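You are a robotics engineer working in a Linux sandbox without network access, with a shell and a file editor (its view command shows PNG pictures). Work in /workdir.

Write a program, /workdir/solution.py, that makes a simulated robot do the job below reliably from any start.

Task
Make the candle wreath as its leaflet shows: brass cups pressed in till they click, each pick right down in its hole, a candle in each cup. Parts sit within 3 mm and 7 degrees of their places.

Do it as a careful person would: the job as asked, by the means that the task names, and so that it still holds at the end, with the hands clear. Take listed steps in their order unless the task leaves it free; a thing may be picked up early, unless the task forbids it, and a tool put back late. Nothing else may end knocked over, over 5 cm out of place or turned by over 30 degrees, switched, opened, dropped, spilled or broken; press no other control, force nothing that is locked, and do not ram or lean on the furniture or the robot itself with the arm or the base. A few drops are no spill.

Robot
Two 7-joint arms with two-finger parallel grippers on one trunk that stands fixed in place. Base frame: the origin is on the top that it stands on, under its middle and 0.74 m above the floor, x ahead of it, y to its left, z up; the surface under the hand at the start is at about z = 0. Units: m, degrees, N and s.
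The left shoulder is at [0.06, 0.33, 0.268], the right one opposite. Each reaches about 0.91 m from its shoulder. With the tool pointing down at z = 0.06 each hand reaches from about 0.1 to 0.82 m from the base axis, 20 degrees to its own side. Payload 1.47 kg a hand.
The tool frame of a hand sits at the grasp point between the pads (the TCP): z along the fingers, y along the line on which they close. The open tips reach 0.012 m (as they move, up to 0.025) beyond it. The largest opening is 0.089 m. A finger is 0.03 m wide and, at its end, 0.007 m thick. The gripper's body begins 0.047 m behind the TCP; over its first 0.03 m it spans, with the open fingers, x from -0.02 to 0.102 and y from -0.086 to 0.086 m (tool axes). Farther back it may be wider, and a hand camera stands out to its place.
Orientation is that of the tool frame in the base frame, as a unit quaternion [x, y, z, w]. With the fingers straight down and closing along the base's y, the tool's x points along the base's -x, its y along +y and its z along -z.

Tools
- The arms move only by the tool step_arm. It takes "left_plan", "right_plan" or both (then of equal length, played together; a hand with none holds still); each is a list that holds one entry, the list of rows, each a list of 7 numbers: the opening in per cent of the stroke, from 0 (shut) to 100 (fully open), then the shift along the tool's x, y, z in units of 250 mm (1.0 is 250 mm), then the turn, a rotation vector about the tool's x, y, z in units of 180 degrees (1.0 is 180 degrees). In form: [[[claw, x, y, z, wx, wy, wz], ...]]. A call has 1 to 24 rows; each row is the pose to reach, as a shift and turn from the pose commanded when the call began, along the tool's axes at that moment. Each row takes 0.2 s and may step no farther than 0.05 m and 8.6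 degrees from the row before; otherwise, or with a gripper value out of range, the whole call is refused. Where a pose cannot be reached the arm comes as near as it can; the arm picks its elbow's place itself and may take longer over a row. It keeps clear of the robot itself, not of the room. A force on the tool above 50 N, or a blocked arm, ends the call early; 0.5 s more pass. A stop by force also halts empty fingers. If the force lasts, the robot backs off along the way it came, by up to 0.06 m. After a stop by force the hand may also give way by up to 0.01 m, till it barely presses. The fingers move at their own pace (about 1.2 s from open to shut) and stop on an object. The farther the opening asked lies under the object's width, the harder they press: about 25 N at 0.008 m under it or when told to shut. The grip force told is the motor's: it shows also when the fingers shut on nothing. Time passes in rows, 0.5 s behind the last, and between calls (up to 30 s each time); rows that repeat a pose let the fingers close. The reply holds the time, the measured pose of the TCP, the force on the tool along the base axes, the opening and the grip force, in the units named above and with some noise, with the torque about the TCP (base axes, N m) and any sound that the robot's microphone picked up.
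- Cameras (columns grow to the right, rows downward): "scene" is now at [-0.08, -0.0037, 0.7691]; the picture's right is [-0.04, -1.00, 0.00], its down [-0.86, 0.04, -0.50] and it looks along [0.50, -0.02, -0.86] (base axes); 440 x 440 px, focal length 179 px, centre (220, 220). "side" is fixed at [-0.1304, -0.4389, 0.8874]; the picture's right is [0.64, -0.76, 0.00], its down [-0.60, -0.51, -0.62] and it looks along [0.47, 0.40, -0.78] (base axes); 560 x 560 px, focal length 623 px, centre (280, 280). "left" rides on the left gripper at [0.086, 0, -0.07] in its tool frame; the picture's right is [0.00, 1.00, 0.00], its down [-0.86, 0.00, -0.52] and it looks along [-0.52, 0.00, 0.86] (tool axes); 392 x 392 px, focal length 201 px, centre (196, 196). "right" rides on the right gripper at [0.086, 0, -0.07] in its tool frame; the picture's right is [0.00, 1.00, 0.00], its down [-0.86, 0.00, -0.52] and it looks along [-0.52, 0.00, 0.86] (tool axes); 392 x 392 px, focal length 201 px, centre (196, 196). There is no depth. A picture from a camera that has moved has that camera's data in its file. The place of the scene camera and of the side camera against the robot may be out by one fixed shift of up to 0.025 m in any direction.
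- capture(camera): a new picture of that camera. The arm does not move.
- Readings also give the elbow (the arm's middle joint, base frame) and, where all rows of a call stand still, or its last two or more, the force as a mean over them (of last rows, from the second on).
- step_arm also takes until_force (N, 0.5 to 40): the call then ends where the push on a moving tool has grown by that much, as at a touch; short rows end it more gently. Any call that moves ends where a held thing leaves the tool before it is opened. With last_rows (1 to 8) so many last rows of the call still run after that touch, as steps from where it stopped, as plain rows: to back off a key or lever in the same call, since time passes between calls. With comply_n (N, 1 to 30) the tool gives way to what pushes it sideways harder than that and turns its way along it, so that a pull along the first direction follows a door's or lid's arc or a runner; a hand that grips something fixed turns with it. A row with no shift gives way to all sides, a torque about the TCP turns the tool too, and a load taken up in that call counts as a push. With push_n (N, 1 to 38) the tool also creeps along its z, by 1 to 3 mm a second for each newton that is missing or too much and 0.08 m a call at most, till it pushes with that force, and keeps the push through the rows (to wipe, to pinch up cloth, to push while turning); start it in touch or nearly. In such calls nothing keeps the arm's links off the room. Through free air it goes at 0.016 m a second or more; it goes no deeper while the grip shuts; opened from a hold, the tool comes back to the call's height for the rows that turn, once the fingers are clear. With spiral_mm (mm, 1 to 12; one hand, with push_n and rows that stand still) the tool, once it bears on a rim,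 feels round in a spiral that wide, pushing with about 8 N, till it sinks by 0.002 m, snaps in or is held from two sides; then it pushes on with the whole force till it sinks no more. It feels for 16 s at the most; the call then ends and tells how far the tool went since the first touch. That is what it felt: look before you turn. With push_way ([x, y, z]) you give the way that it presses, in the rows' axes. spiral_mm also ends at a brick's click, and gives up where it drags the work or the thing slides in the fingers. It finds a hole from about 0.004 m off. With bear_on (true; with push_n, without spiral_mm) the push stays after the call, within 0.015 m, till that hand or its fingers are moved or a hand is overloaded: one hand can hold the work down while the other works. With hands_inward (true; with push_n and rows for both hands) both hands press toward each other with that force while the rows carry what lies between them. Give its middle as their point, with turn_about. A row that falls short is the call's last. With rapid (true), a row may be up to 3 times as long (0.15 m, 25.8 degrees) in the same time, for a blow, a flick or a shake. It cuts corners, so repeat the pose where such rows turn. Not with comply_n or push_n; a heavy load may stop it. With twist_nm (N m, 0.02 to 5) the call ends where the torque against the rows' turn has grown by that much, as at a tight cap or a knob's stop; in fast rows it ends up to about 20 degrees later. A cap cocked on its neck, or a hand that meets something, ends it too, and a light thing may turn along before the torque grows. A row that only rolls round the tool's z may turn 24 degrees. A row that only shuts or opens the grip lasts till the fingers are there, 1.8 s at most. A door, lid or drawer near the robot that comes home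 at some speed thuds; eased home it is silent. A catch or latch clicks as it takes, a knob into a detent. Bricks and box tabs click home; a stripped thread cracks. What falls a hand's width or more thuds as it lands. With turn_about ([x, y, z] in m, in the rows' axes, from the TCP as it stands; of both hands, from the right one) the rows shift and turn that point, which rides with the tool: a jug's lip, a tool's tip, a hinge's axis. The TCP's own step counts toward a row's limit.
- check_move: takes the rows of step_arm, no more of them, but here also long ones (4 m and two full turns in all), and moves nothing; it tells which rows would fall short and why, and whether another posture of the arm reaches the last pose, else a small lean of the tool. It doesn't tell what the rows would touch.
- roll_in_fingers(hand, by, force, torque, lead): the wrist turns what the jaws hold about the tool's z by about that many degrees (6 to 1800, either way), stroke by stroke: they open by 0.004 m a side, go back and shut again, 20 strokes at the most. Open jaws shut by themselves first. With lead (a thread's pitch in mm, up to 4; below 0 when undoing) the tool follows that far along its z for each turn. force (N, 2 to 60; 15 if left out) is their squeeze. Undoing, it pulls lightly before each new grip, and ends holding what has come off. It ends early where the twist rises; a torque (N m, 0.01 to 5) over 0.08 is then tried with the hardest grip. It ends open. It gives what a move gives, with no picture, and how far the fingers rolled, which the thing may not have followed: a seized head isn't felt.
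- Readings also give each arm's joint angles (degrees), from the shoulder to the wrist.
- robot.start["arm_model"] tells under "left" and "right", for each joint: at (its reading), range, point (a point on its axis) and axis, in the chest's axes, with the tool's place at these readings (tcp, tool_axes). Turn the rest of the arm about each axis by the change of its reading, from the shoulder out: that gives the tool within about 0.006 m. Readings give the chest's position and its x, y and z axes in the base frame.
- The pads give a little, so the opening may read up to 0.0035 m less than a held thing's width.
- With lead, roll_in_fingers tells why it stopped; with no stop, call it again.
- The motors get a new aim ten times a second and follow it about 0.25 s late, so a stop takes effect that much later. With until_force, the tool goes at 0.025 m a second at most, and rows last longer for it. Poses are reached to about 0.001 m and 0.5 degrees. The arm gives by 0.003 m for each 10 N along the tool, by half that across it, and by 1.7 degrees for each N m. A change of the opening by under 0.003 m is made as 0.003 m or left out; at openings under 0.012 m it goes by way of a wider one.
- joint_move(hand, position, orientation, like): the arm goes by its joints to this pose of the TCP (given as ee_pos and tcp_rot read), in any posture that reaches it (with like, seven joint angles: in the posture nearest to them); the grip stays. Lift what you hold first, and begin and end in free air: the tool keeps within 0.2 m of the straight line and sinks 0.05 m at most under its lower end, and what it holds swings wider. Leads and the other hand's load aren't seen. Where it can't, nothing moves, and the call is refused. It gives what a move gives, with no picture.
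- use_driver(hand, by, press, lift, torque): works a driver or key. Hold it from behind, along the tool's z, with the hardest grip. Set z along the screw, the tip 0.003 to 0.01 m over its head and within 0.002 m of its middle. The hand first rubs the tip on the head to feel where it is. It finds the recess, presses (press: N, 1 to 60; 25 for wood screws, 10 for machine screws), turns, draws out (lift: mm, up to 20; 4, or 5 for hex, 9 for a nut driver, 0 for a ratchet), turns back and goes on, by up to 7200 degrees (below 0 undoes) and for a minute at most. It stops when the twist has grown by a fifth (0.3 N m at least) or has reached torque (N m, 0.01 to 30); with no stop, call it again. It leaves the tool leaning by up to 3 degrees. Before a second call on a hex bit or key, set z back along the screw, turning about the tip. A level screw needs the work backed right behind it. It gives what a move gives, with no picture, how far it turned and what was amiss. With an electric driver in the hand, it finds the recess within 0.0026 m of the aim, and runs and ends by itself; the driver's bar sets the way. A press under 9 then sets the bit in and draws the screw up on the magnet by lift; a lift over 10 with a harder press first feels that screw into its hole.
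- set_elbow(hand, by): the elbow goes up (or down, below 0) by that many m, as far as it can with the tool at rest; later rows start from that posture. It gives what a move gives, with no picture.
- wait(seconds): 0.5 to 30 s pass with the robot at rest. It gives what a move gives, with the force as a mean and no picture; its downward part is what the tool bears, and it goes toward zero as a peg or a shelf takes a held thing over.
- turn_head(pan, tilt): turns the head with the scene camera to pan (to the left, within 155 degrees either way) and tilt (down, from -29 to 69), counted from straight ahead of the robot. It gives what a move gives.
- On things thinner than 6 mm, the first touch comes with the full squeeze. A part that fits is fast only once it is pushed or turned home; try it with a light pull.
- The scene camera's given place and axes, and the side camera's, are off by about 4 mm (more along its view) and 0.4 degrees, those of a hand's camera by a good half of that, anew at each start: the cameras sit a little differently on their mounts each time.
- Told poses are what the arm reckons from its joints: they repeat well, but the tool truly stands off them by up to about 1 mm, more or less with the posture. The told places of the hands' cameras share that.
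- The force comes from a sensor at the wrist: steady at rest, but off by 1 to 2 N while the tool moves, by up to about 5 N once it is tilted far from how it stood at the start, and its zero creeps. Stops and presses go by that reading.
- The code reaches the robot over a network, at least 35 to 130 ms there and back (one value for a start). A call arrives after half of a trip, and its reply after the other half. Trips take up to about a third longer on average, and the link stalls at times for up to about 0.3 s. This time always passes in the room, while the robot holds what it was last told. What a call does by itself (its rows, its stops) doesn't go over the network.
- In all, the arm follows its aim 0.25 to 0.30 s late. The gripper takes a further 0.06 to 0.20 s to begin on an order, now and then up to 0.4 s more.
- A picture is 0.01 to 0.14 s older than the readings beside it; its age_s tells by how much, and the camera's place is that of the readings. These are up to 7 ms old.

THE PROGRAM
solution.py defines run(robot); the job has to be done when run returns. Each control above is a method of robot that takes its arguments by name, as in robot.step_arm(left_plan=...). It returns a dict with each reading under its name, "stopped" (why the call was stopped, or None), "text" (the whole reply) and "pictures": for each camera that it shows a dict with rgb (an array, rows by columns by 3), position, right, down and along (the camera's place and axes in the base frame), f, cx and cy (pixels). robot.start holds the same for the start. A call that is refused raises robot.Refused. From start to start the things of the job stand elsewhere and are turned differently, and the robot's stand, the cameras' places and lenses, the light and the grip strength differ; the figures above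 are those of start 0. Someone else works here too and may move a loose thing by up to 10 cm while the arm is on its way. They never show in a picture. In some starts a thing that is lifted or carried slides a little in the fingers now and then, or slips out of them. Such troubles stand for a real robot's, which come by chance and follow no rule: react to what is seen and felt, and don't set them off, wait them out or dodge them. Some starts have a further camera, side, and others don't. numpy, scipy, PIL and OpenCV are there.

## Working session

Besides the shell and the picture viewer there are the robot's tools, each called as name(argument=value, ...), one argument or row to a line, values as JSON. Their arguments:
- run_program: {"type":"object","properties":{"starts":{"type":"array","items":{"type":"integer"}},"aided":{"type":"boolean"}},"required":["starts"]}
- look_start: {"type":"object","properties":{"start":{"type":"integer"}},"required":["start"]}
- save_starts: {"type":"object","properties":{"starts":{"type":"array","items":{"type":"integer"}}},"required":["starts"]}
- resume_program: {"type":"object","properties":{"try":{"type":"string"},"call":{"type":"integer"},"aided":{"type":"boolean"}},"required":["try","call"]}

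Start 0 reads:
t: 0.0
left_ee_pos: [0.3889, 0.0458, 0.2761]
left_tcp_rot: [-0.001, 1.0, 0.0, 0.0]
left_ft_force: [0.0, 0.0, 0.0]
left_torque: [0.0, 0.0, 0.0]
left_opening: 0.0888
left_grip_force: 0.1
left_joint angles: [32.5, -8.2, 7.9, 117.8, 1.2, 70.3, -140.1]
left_elbow: [0.0638, 0.3189, 0.565]
right_ee_pos: [0.3815, -0.261, 0.2879]
right_tcp_rot: [-0.001, 1.0, 0.0, 0.0]
right_ft_force: [0.0, 0.0, 0.0]
right_torque: [0.0, 0.0, 0.0]
right_opening: 0.0888
right_grip_force: 0.1
right_joint angles: [72.2, -45.2, -43.6, 132.6, -29.5, 84.3, -138.5]
right_elbow: [0.0391, -0.5129, 0.502]
chest position: [-0.0, 0.0001, 0.268]
chest axes: [[1.0, 0.0004, 0.0], [-0.0004, 1.0, 0.0], [0.0, 0.0, 1.0]]
head pan, tilt: [-2.6, 59.8]
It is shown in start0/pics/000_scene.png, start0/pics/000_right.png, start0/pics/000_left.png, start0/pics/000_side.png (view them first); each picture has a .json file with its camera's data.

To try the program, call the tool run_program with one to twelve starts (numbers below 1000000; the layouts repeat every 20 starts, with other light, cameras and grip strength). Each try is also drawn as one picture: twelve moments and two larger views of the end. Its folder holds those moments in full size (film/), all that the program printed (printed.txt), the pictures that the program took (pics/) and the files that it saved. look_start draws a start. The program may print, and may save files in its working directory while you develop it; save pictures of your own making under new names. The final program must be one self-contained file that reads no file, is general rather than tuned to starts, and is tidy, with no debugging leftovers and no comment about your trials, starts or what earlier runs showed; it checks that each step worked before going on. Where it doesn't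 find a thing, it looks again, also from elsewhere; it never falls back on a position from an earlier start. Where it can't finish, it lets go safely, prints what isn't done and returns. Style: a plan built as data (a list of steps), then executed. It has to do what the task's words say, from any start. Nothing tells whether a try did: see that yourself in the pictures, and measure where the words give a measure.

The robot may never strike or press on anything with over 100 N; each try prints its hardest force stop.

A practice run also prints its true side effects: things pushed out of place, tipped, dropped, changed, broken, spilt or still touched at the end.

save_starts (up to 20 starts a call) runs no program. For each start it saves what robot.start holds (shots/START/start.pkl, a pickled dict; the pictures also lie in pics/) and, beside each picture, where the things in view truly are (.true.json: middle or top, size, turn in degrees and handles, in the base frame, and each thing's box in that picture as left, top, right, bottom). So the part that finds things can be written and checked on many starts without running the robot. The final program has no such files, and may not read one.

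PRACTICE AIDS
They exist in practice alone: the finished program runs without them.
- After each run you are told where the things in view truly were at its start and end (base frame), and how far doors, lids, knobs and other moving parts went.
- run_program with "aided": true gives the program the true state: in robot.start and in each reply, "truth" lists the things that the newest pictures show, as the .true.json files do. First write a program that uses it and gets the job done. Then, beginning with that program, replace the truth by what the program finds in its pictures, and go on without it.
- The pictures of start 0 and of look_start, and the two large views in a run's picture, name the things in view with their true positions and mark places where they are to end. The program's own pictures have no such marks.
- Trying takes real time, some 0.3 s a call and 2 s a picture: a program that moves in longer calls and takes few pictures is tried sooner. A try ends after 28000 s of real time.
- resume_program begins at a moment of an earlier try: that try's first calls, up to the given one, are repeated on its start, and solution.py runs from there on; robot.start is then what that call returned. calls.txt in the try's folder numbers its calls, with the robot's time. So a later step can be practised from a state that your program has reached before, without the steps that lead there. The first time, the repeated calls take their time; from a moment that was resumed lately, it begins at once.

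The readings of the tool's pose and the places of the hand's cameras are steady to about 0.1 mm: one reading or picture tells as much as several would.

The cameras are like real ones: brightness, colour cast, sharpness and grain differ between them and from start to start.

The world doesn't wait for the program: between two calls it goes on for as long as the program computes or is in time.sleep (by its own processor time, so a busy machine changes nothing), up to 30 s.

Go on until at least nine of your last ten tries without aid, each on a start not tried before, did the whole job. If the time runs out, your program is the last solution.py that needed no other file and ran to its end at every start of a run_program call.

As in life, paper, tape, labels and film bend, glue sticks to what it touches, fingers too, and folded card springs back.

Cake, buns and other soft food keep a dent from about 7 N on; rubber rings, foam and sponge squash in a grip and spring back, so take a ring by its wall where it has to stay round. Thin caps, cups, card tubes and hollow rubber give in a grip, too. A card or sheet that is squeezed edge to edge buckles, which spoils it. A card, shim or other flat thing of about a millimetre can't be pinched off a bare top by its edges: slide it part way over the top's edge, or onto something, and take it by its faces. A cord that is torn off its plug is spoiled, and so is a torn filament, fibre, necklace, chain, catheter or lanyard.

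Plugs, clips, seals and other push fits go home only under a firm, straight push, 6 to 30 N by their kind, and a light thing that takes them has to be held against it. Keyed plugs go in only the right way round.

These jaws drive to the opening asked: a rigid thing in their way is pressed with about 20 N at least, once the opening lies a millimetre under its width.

```bash
cd /workdir; ls -laR . | head -60; nproc; free -g; python3 -c "import sys,numpy,scipy,cv2,PIL;print(sys.version,numpy.__version__,scipy.__version__,cv2.__version__,PIL.__version__)"
```

```text
.:
total 16
drwxr-xr-x  4 agent agent 4096 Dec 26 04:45 .
drwxr-xr-x 22 root  root  4096 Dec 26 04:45 ..
drwxr-xr-x  2 agent agent 4096 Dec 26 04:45 pics
drwxr-xr-x  3 agent agent 4096 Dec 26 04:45 start0

./pics:
total 8
drwxr-xr-x 2 agent agent 4096 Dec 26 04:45 .
drwxr-xr-x 4 agent agent 4096 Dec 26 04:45 ..

./start0:
total 12
drwxr-xr-x 3 agent agent 4096 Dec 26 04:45 .
drwxr-xr-x 4 agent agent 4096 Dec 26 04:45 ..
drwxr-xr-x 2 agent agent 4096 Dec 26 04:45 pics

./start0/pics:
total 1228
drwxr-xr-x 2 agent agent   4096 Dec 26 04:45 .
drwxr-xr-x 3 agent agent   4096 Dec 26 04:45 ..
-rw-r--r-- 1 agent agent    196 Jan  1  1970 000_left.json
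-rw-r--r-- 1 agent agent 267730 Jan  1  1970 000_left.png
-rw-r--r-- 1 agent agent    195 Jan  1  1970 000_right.json
-rw-r--r-- 1 agent agent 221690 Jan  1  1970 000_right.png
-rw-r--r-- 1 agent agent    198 Jan  1  1970 000_scene.json
-rw-r--r-- 1 agent agent 253911 Jan  1  1970 000_scene.png
-rw-r--r-- 1 agent agent    200 Jan  1  1970 000_side.json
-rw-r--r-- 1 agent agent 479371 Jan  1  1970 000_side.png
2
               total        used        free      shared  buff/cache   available
Mem:               3           0           3           0           0           3
Swap:              0           0           0
3.13.15 (main, Aug  5 2026, 12:25:43) [GCC 15.3.0] 2.3.5 1.16.1 4.12.0 12.3.0
```

View /workdir/start0/pics/000_scene.png

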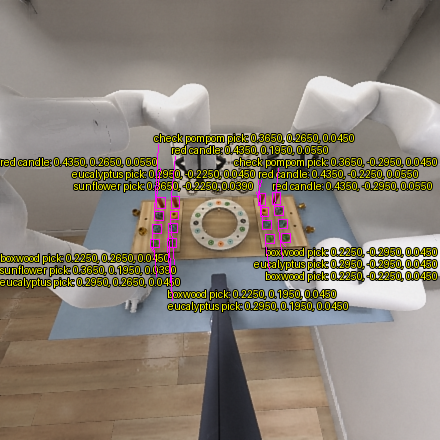

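View /workdir/start0/pics/000_right.png

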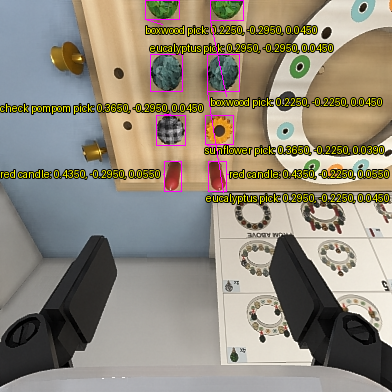

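View /workdir/start0/pics/000_left.png

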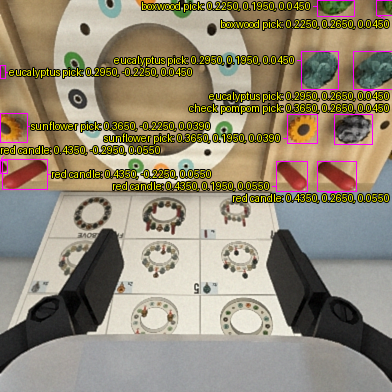

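View /workdir/start0/pics/000_side.png

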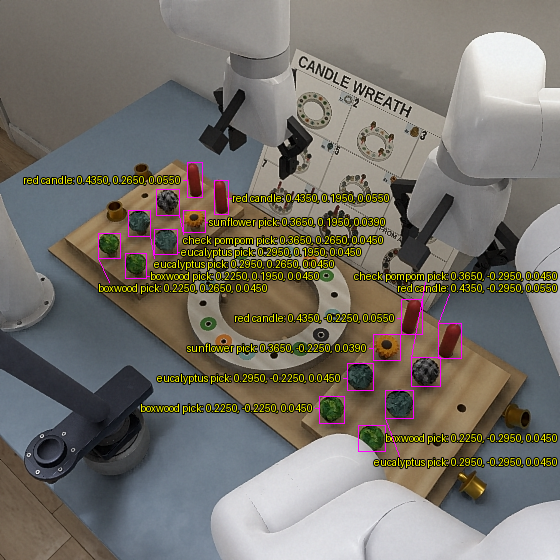

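save_starts(
  starts=[0,1,2,3,4,5,6,7,8,9,10,11,12,13,14,15,16,17,18,19],
)

```text
shots/0: start.pkl, pics/000_scene.true.json, pics/000_right.true.json, pics/000_left.true.json, pics/000_side.true.json
shots/1: start.pkl, pics/000_scene.true.json, pics/000_right.true.json, pics/000_left.true.json, pics/000_side.true.json
shots/2: start.pkl, pics/000_scene.true.json, pics/000_right.true.json, pics/000_left.true.json, pics/000_side.true.json
shots/3: start.pkl, pics/000_scene.true.json, pics/000_right.true.json, pics/000_left.true.json, pics/000_side.true.json
shots/4: start.pkl, pics/000_scene.true.json, pics/000_right.true.json, pics/000_left.true.json, pics/000_side.true.json
shots/5: start.pkl, pics/000_scene.true.json, pics/000_right.true.json, pics/000_left.true.json, pics/000_side.true.json
shots/6: start.pkl, pics/000_scene.true.json, pics/000_right.true.json, pics/000_left.true.json, pics/000_side.true.json
shots/7: start.pkl, pics/000_scene.true.json, pics/000_right.true.json, pics/000_left.true.json, pics/000_side.true.json
shots/8: start.pkl, pics/000_scene.true.json, pics/000_right.true.json, pics/000_left.true.json, pics/000_side.true.json
shots/9: start.pkl, pics/000_scene.true.json, pics/000_right.true.json, pics/000_left.true.json, pics/000_side.true.json
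shots/10: start.pkl, pics/000_scene.true.json, pics/000_right.true.json, pics/000_left.true.json, pics/000_side.true.json
shots/11: start.pkl, pics/000_scene.true.json, pics/000_right.true.json, pics/000_left.true.json, pics/000_side.true.json
shots/12: start.pkl, pics/000_scene.true.json, pics/000_right.true.json, pics/000_left.true.json, pics/000_side.true.json
shots/13: start.pkl, pics/000_scene.true.json, pics/000_right.true.json, pics/000_left.true.json, pics/000_side.true.json
shots/14: start.pkl, pics/000_scene.true.json, pics/000_right.true.json, pics/000_left.true.json, pics/000_side.true.json
shots/15: start.pkl, pics/000_scene.true.json, pics/000_right.true.json, pics/000_left.true.json, pics/000_side.true.json
shots/16: start.pkl, pics/000_scene.true.json, pics/000_right.true.json, pics/000_left.true.json, pics/000_side.true.json
shots/17: start.pkl, pics/000_scene.true.json, pics/000_right.true.json, pics/000_left.true.json, pics/000_side.true.json
shots/18: start.pkl, pics/000_scene.true.json, pics/000_right.true.json, pics/000_left.true.json, pics/000_side.true.json
shots/19: start.pkl, pics/000_scene.true.json, pics/000_right.true.json, pics/000_left.true.json, pics/000_side.true.json
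```

```bash
cd /workdir; cat start0/pics/*.json; ls -R shots | head -40
```

```text
{"position": [0.3042, 0.0452, 0.3444], "right": [0.0002, 1.0, -0.0013], "down": [0.8556, 0.0005, 0.5177], "along": [0.5177, -0.0012, -0.8556], "f": 201.1, "cx": 196.0, "cy": 196.0, "age_s": 0.126}{"position": [0.2954, -0.2617, 0.3573], "right": [0.0002, 1.0, -0.002], "down": [0.8551, 0.0009, 0.5185], "along": [0.5185, -0.0018, -0.8551], "f": 201.1, "cx": 196.0, "cy": 196.0, "age_s": 0.12}{"position": [-0.08, -0.0037, 0.7691], "right": [-0.0449, -0.999, 0.0], "down": [-0.8636, 0.0389, -0.5027], "along": [0.5022, -0.0226, -0.8644], "f": 178.8, "cx": 220.0, "cy": 220.0, "age_s": 0.124}{"position": [-0.1304, -0.4389, 0.8874], "right": [0.6449, -0.7642, 0.0], "down": [-0.5997, -0.5061, -0.6199], "along": [0.4737, 0.3998, -0.7847], "f": 623.1, "cx": 280.0, "cy": 280.0, "age_s": 0.124}shots:
0
1
10
11
12
13
14
15
16
17
18
19
2
3
4
5
6
7
8
9

shots/0:
pics
start.pkl

shots/0/pics:
000_left.json
000_left.png
000_left.true.json
000_right.json
000_right.png
000_right.true.json
000_scene.json
000_scene.png
000_scene.true.json
000_side.json
000_side.png
000_side.true.json
```

```bash
cd /workdir; cat shots/0/pics/000_side.true.json; echo; python3 -c "
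import pickle
s=pickle.load(open('shots/0/start.pkl','rb'))
for k,v in s.items():
    if k=='pictures':
        for c,p in v.items(): print(c,{a:(b if a!='rgb' else b.shape) for a,b in p.items()})
    else: print(k,':',v)
"
```

```text
{"time_s": 0.0, "things": [{"name": "red candle", "centre": [0.435, -0.295, 0.055], "size": [0.022, 0.022, 0.092], "yaw": -90.0, "tilt": 0, "foot_top_z": [0.009, 0.101], "box": [438, 323, 461, 358]}, {"name": "boxwood pick", "centre": [0.225, -0.295, 0.045], "size": [0.037, 0.037, 0.067], "yaw": -90.0, "tilt": 0, "foot_top_z": [0.011, 0.078], "box": [358, 425, 385, 451]}, {"name": "sunflower pick", "centre": [0.365, -0.225, 0.039], "size": [0.039, 0.039, 0.055], "yaw": -90.0, "tilt": 0, "foot_top_z": [0.011, 0.066], "box": [373, 334, 400, 360]}, {"name": "eucalyptus pick", "centre": [0.295, -0.295, 0.045], "size": [0.037, 0.037, 0.067], "yaw": -90.0, "tilt": 0, "foot_top_z": [0.011, 0.078], "box": [385, 390, 413, 418]}, {"name": "red candle", "centre": [0.435, -0.225, 0.055], "size": [0.022, 0.022, 0.092], "yaw": -90.0, "tilt": 0, "foot_top_z": [0.009, 0.101], "box": [401, 299, 422, 334]}, {"name": "boxwood pick", "centre": [0.225, -0.225, 0.045], "size": [0.037, 0.037, 0.067], "yaw": -90.0, "tilt": 0, "foot_top_z": [0.011, 0.078], "box": [319, 396, 344, 423]}, {"name": "check pompom pick", "centre": [0.365, -0.295, 0.045], "size": [0.037, 0.037, 0.067], "yaw": -90.0, "tilt": 0, "foot_top_z": [0.011, 0.078], "box": [411, 357, 440, 386]}, {"name": "eucalyptus pick", "centre": [0.295, -0.225, 0.045], "size": [0.037, 0.037, 0.067], "yaw": -90.0, "tilt": 0, "foot_top_z": [0.011, 0.078], "box": [347, 363, 373, 390]}, {"name": "red candle", "centre": [0.435, 0.265, 0.055], "size": [0.022, 0.022, 0.092], "yaw": -90.0, "tilt": 0, "foot_top_z": [0.009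, 0.101], "box": [187, 162, 202, 197]}, {"name": "boxwood pick", "centre": [0.225, 0.265, 0.045], "size": [0.037, 0.037, 0.067], "yaw": -90.0, "tilt": 0, "foot_top_z": [0.011, 0.078], "box": [98, 233, 120, 258]}, {"name": "sunflower pick", "centre": [0.365, 0.195, 0.039], "size": [0.039, 0.039, 0.055], "yaw": -90.0, "tilt": 0, "foot_top_z": [0.011, 0.066], "box": [183, 210, 205, 232]}, {"name": "eucalyptus pick", "centre": [0.295, 0.265, 0.045], "size": [0.037, 0.037, 0.067], "yaw": -90.0, "tilt": 0, "foot_top_z": [0.011, 0.078], "box": [128, 210, 150, 236]}, {"name": "red candle", "centre": [0.435, 0.195, 0.055], "size": [0.022, 0.022, 0.092], "yaw": -90.0, "tilt": 0, "foot_top_z": [0.009, 0.101], "box": [214, 180, 228, 214]}, {"name": "boxwood pick", "centre": [0.225, 0.195, 0.045], "size": [0.037, 0.037, 0.067], "yaw": -90.0, "tilt": 0, "foot_top_z": [0.011, 0.078], "box": [125, 253, 146, 278]}, {"name": "check pompom pick", "centre": [0.365, 0.265, 0.045], "size": [0.037, 0.037, 0.067], "yaw": -90.0, "tilt": 0, "foot_top_z": [0.011, 0.078], "box": [156, 189, 179, 215]}, {"name": "eucalyptus pick", "centre": [0.295, 0.195, 0.045], "size": [0.037, 0.037, 0.067], "yaw": -90.0, "tilt": 0, "foot_top_z": [0.011, 0.078], "box": [154, 229, 177, 254]}]}
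stopped : None
text : t: 0.0
left_ee_pos: [0.3889, 0.0458, 0.2761]
left_tcp_rot: [-0.001, 1.0, 0.0, 0.0]
left_ft_force: [0.0, 0.0, 0.0]
left_torque: [0.0, 0.0, 0.0]
left_opening: 0.0888
left_grip_force: 0.1
left_joint angles: [32.5, -8.2, 7.9, 117.8, 1.2, 70.3, -140.1]
left_elbow: [0.0638, 0.3189, 0.565]
right_ee_pos: [0.3815, -0.261, 0.2879]
right_tcp_rot: [-0.001, 1.0, 0.0, 0.0]
right_ft_force: [0.0, 0.0, 0.0]
right_torque: [0.0, 0.0, 0.0]
right_opening: 0.0888
right_grip_force: 0.1
right_joint angles: [72.2, -45.2, -43.6, 132.6, -29.5, 84.3, -138.5]
right_elbow: [0.0391, -0.5129, 0.502]
chest position: [-0.0, 0.0001, 0.268]
chest axes: [[1.0, 0.0004, 0.0], [-0.0004, 1.0, 0.0], [0.0, 0.0, 1.0]]
head pan, tilt: [-2.6, 59.8]
t : 0.0
left_ee_pos : [0.3889, 0.0458, 0.2761]
left_tcp_rot : [-0.001, 1.0, 0.0, 0.0]
left_ft_force : [0.0, 0.0, 0.0]
left_torque : [0.0, 0.0, 0.0]
left_opening : 0.0888
left_grip_force : 0.1
left_joint angles : [32.5, -8.2, 7.9, 117.8, 1.2, 70.3, -140.1]
left_elbow : [0.0638, 0.3189, 0.565]
right_ee_pos : [0.3815, -0.261, 0.2879]
right_tcp_rot : [-0.001, 1.0, 0.0, 0.0]
right_ft_force : [0.0, 0.0, 0.0]
right_torque : [0.0, 0.0, 0.0]
right_opening : 0.0888
right_grip_force : 0.1
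right_joint angles : [72.2, -45.2, -43.6, 132.6, -29.5, 84.3, -138.5]
right_elbow : [0.0391, -0.5129, 0.502]
chest position : [-0.0, 0.0001, 0.268]
chest axes : [[1.0, 0.0004, 0.0], [-0.0004, 1.0, 0.0], [0.0, 0.0, 1.0]]
head pan, tilt : [-2.6, 59.8]
scene {'position': array([-0.08  , -0.0037,  0.7691]), 'right': array([-0.0449, -0.999 ,  0.    ]), 'down': array([-0.8636,  0.0389, -0.5027]), 'along': array([ 0.5022, -0.0226, -0.8644]), 'f': 178.8, 'cx': 220.0, 'cy': 220.0, 'age_s': 0.124, 'rgb': (440, 440, 3)}
right {'position': array([ 0.2954, -0.2617,  0.3573]), 'right': array([ 2.e-04,  1.e+00, -2.e-03]), 'down': array([0.8551, 0.0009, 0.5185]), 'along': array([ 0.5185, -0.0018, -0.8551]), 'f': 201.1, 'cx': 196.0, 'cy': 196.0, 'age_s': 0.12, 'rgb': (392, 392, 3)}
left {'position': array([0.3042, 0.0452, 0.3444]), 'right': array([ 2.0e-04,  1.0e+00, -1.3e-03]), 'down': array([8.556e-01, 5.000e-04, 5.177e-01]), 'along': array([ 0.5177, -0.0012, -0.8556]), 'f': 201.1, 'cx': 196.0, 'cy': 196.0, 'age_s': 0.126, 'rgb': (392, 392, 3)}
side {'position': array([-0.1304, -0.4389,  0.8874]), 'right': array([ 0.6449, -0.7642,  0.    ]), 'down': array([-0.5997, -0.5061, -0.6199]), 'along': array([ 0.4737,  0.3998, -0.7847]), 'f': 623.1, 'cx': 280.0, 'cy': 280.0, 'age_s': 0.124, 'rgb': (560, 560, 3)}
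arm_model : {'left': {'at': [32.49, -8.23, 7.89, 117.85, 1.2, 70.34, -140.08], 'range': [[-175.0, 175.0], [-116.0, 118.0], [-175.0, 175.0], [-3.0, 181.0], [-175.0, 175.0], [-95.0, 178.0], [-175.0, 175.0]], 'point': [[0.06, 0.33, 0.0], [0.06, 0.33, 0.0], [0.0246, 0.3525, 0.29], [0.0642, 0.3188, 0.2975], [0.3306, 0.094, 0.255], [0.3306, 0.094, 0.255], [0.3888, 0.0453, 0.158]], 'axis': [[0.0, 0.0, -1.0], [0.5371, 0.8435, 0.0], [0.1207, -0.0769, -0.9897], [0.6466, 0.7626, 0.0196], [-0.7224, 0.6039, 0.337], [0.6414, 0.7672, 0.0], [0.0004, -0.0003, 1.0]], 'slides': [False, False, False, False, False, False, False], 'tcp': [0.3888, 0.0453, 0.0082], 'tool_axes': [[-1.0, -0.0005, 0.0004], [-0.0005, 1.0, 0.0003], [-0.0004, 0.0003, -1.0]]}, 'right': {'at': [72.18, -45.18, -43.6, 132.61, -29.48, 84.29, -138.53], 'range': [[-175.0, 175.0], [-116.0, 118.0], [-175.0, 175.0], [-3.0, 181.0], [-175.0, 175.0], [-95.0, 178.0], [-175.0, 175.0]], 'point': [[0.06, -0.33, 0.0], [0.06, -0.33, 0.0], [-0.0036, -0.5279, 0.2066], [0.0391, -0.5134, 0.2335], [0.3245, -0.3116, 0.2668], [0.3245, -0.3116, 0.2668], [0.3815, -0.2613, 0.1698]], 'axis': [[0.0, 0.0, 1.0], [-0.952, 0.306, 0.0], [-0.217, -0.6753, 0.7049], [-0.5407, 0.6843, 0.4892], [0.7451, 0.6596, -0.099], [-0.6629, 0.7487, -0.0007], [0.0008, -0.0002, -1.0]], 'slides': [False, False, False, False, False, False, False], 'tcp': [0.3816, -0.2613, 0.02], 'tool_axes': [[-1.0, -0.0009, -0.0008], [-0.0009, 1.0, -0.0002], [0.0008, -0.0002, -1.0]]}}
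```

```bash
cd /workdir; mkdir -p v; python3 -c "
from PIL import Image
for c in ['side','scene','left','right']:
    im=Image.open(f'shots/0/pics/000_{c}.png'); im.resize((1200,1200),Image.LANCZOS).save(f'v/s0_{c}.png')
"
```

```text
(no output)
```

View /workdir/v/s0_side.png

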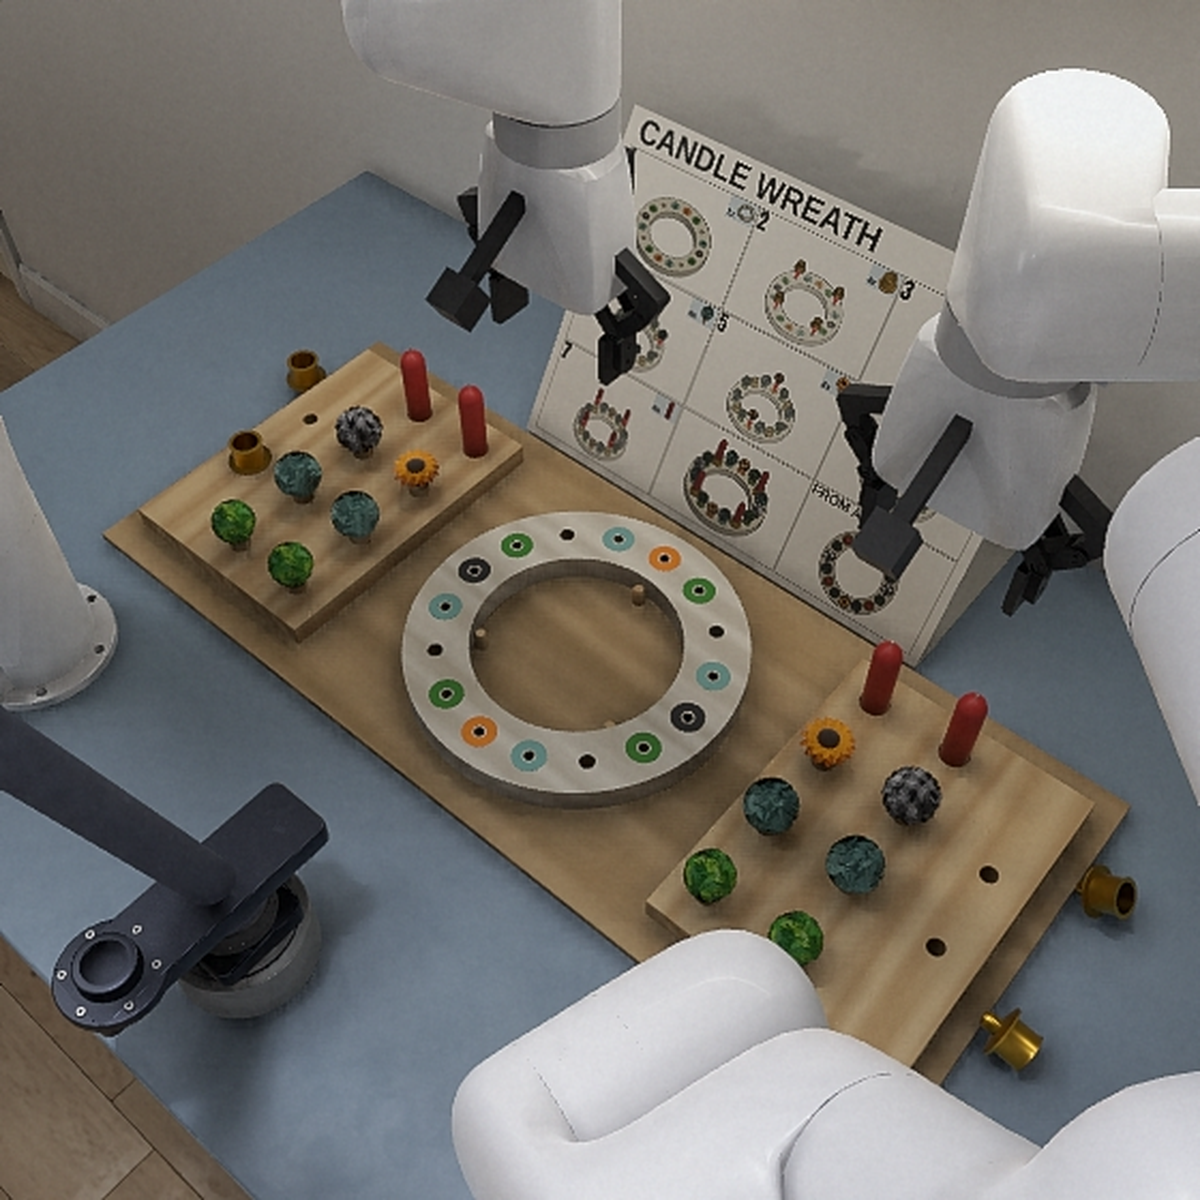

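View /workdir/v/s0_left.png

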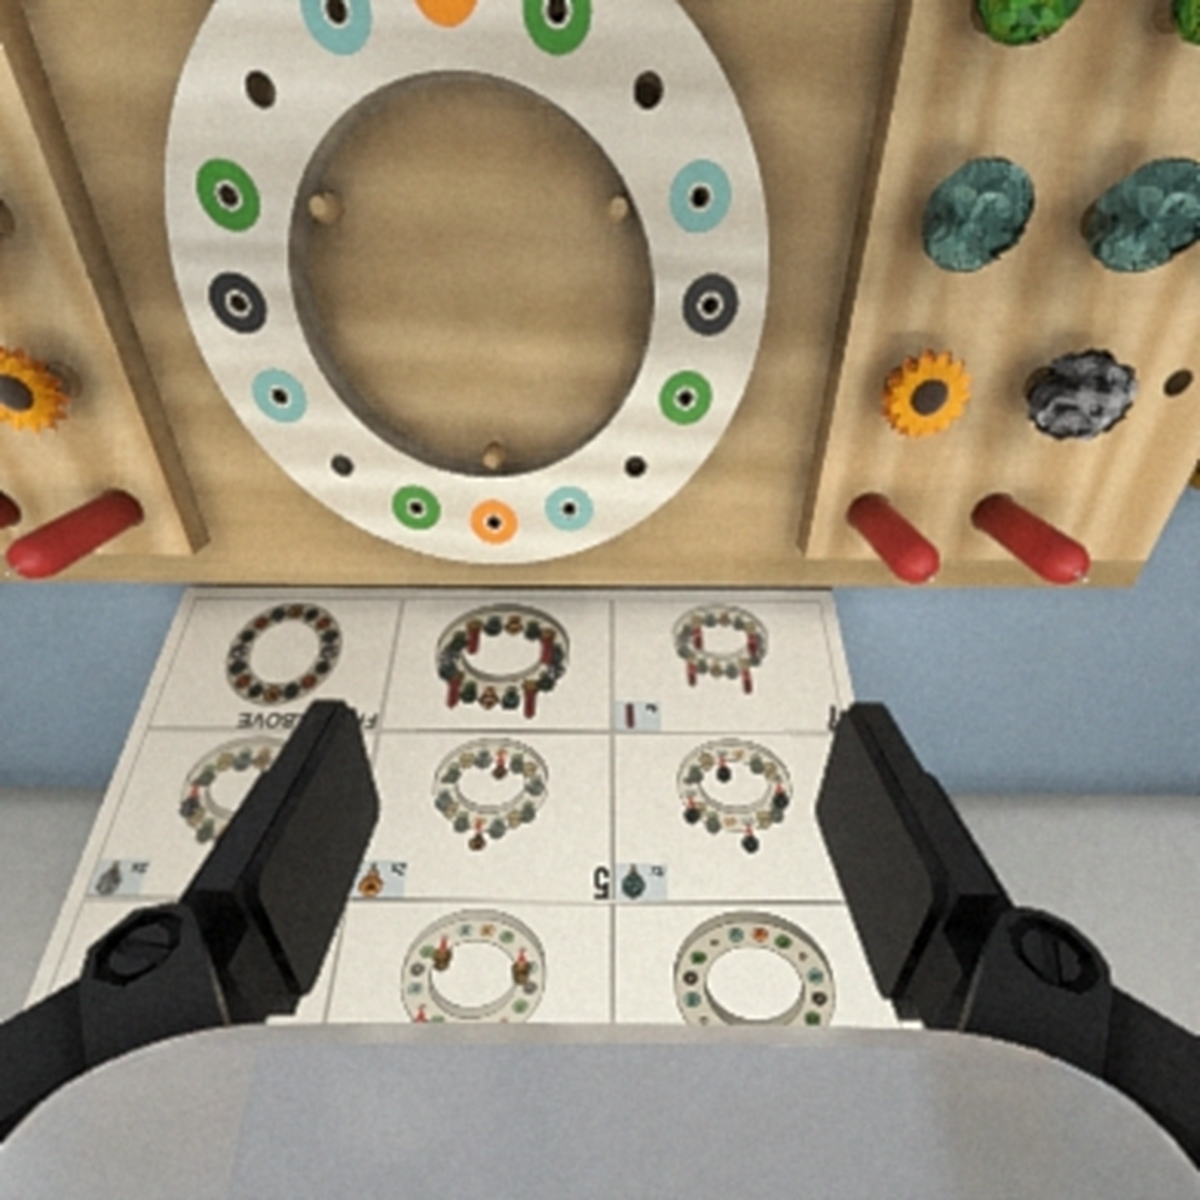

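```bash
cd /workdir; python3 -c "
from PIL import Image
import os
for g in range(5):
    W=Image.new('RGB',(1600,1600))
    for i in range(4):
        s=g*4+i
        im=Image.open(f'shots/{s}/pics/000_side.png').resize((800,800),Image.LANCZOS)
        W.paste(im,((i%2)*800,(i//2)*800))
    W.save(f'v/side_{g}.png')
"
python3 -c "
import json,glob,pickle
for s in range(20):
    th={}
    for f in glob.glob(f'shots/{s}/pics/*.true.json'):
        for t in json.load(open(f))['things']:
            th[(t['name'],tuple(t['centre']))]=t
    st=pickle.load(open(f'shots/{s}/start.pkl','rb'))
    print(s,len(th),sorted(set(k[0] for k in th)), st['left_ee_pos'],st['right_ee_pos'],st['head pan, tilt'])
    print('   ',[ (k[1],th[k]['yaw']) for k in sorted(th) if k[0]=='red candle'])
"
```

```text
0 16 ['boxwood pick', 'check pompom pick', 'eucalyptus pick', 'red candle', 'sunflower pick'] [0.3889, 0.0458, 0.2761] [0.3815, -0.261, 0.2879] [-2.6, 59.8]
    [((0.435, -0.295, 0.055), -90.0), ((0.435, -0.225, 0.055), -90.0), ((0.435, 0.195, 0.055), -90.0), ((0.435, 0.265, 0.055), -90.0)]Traceback (most recent call last):
  File "<string>", line 9, in <module>
    print(s,len(th),sorted(set(k[0] for k in th)), st['left_ee_pos'],st['right_ee_pos'],st['head pan, tilt'])
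                                                                                        ~~^^^^^^^^^^^^^^^^^^
KeyError: 'head pan, tilt'
```

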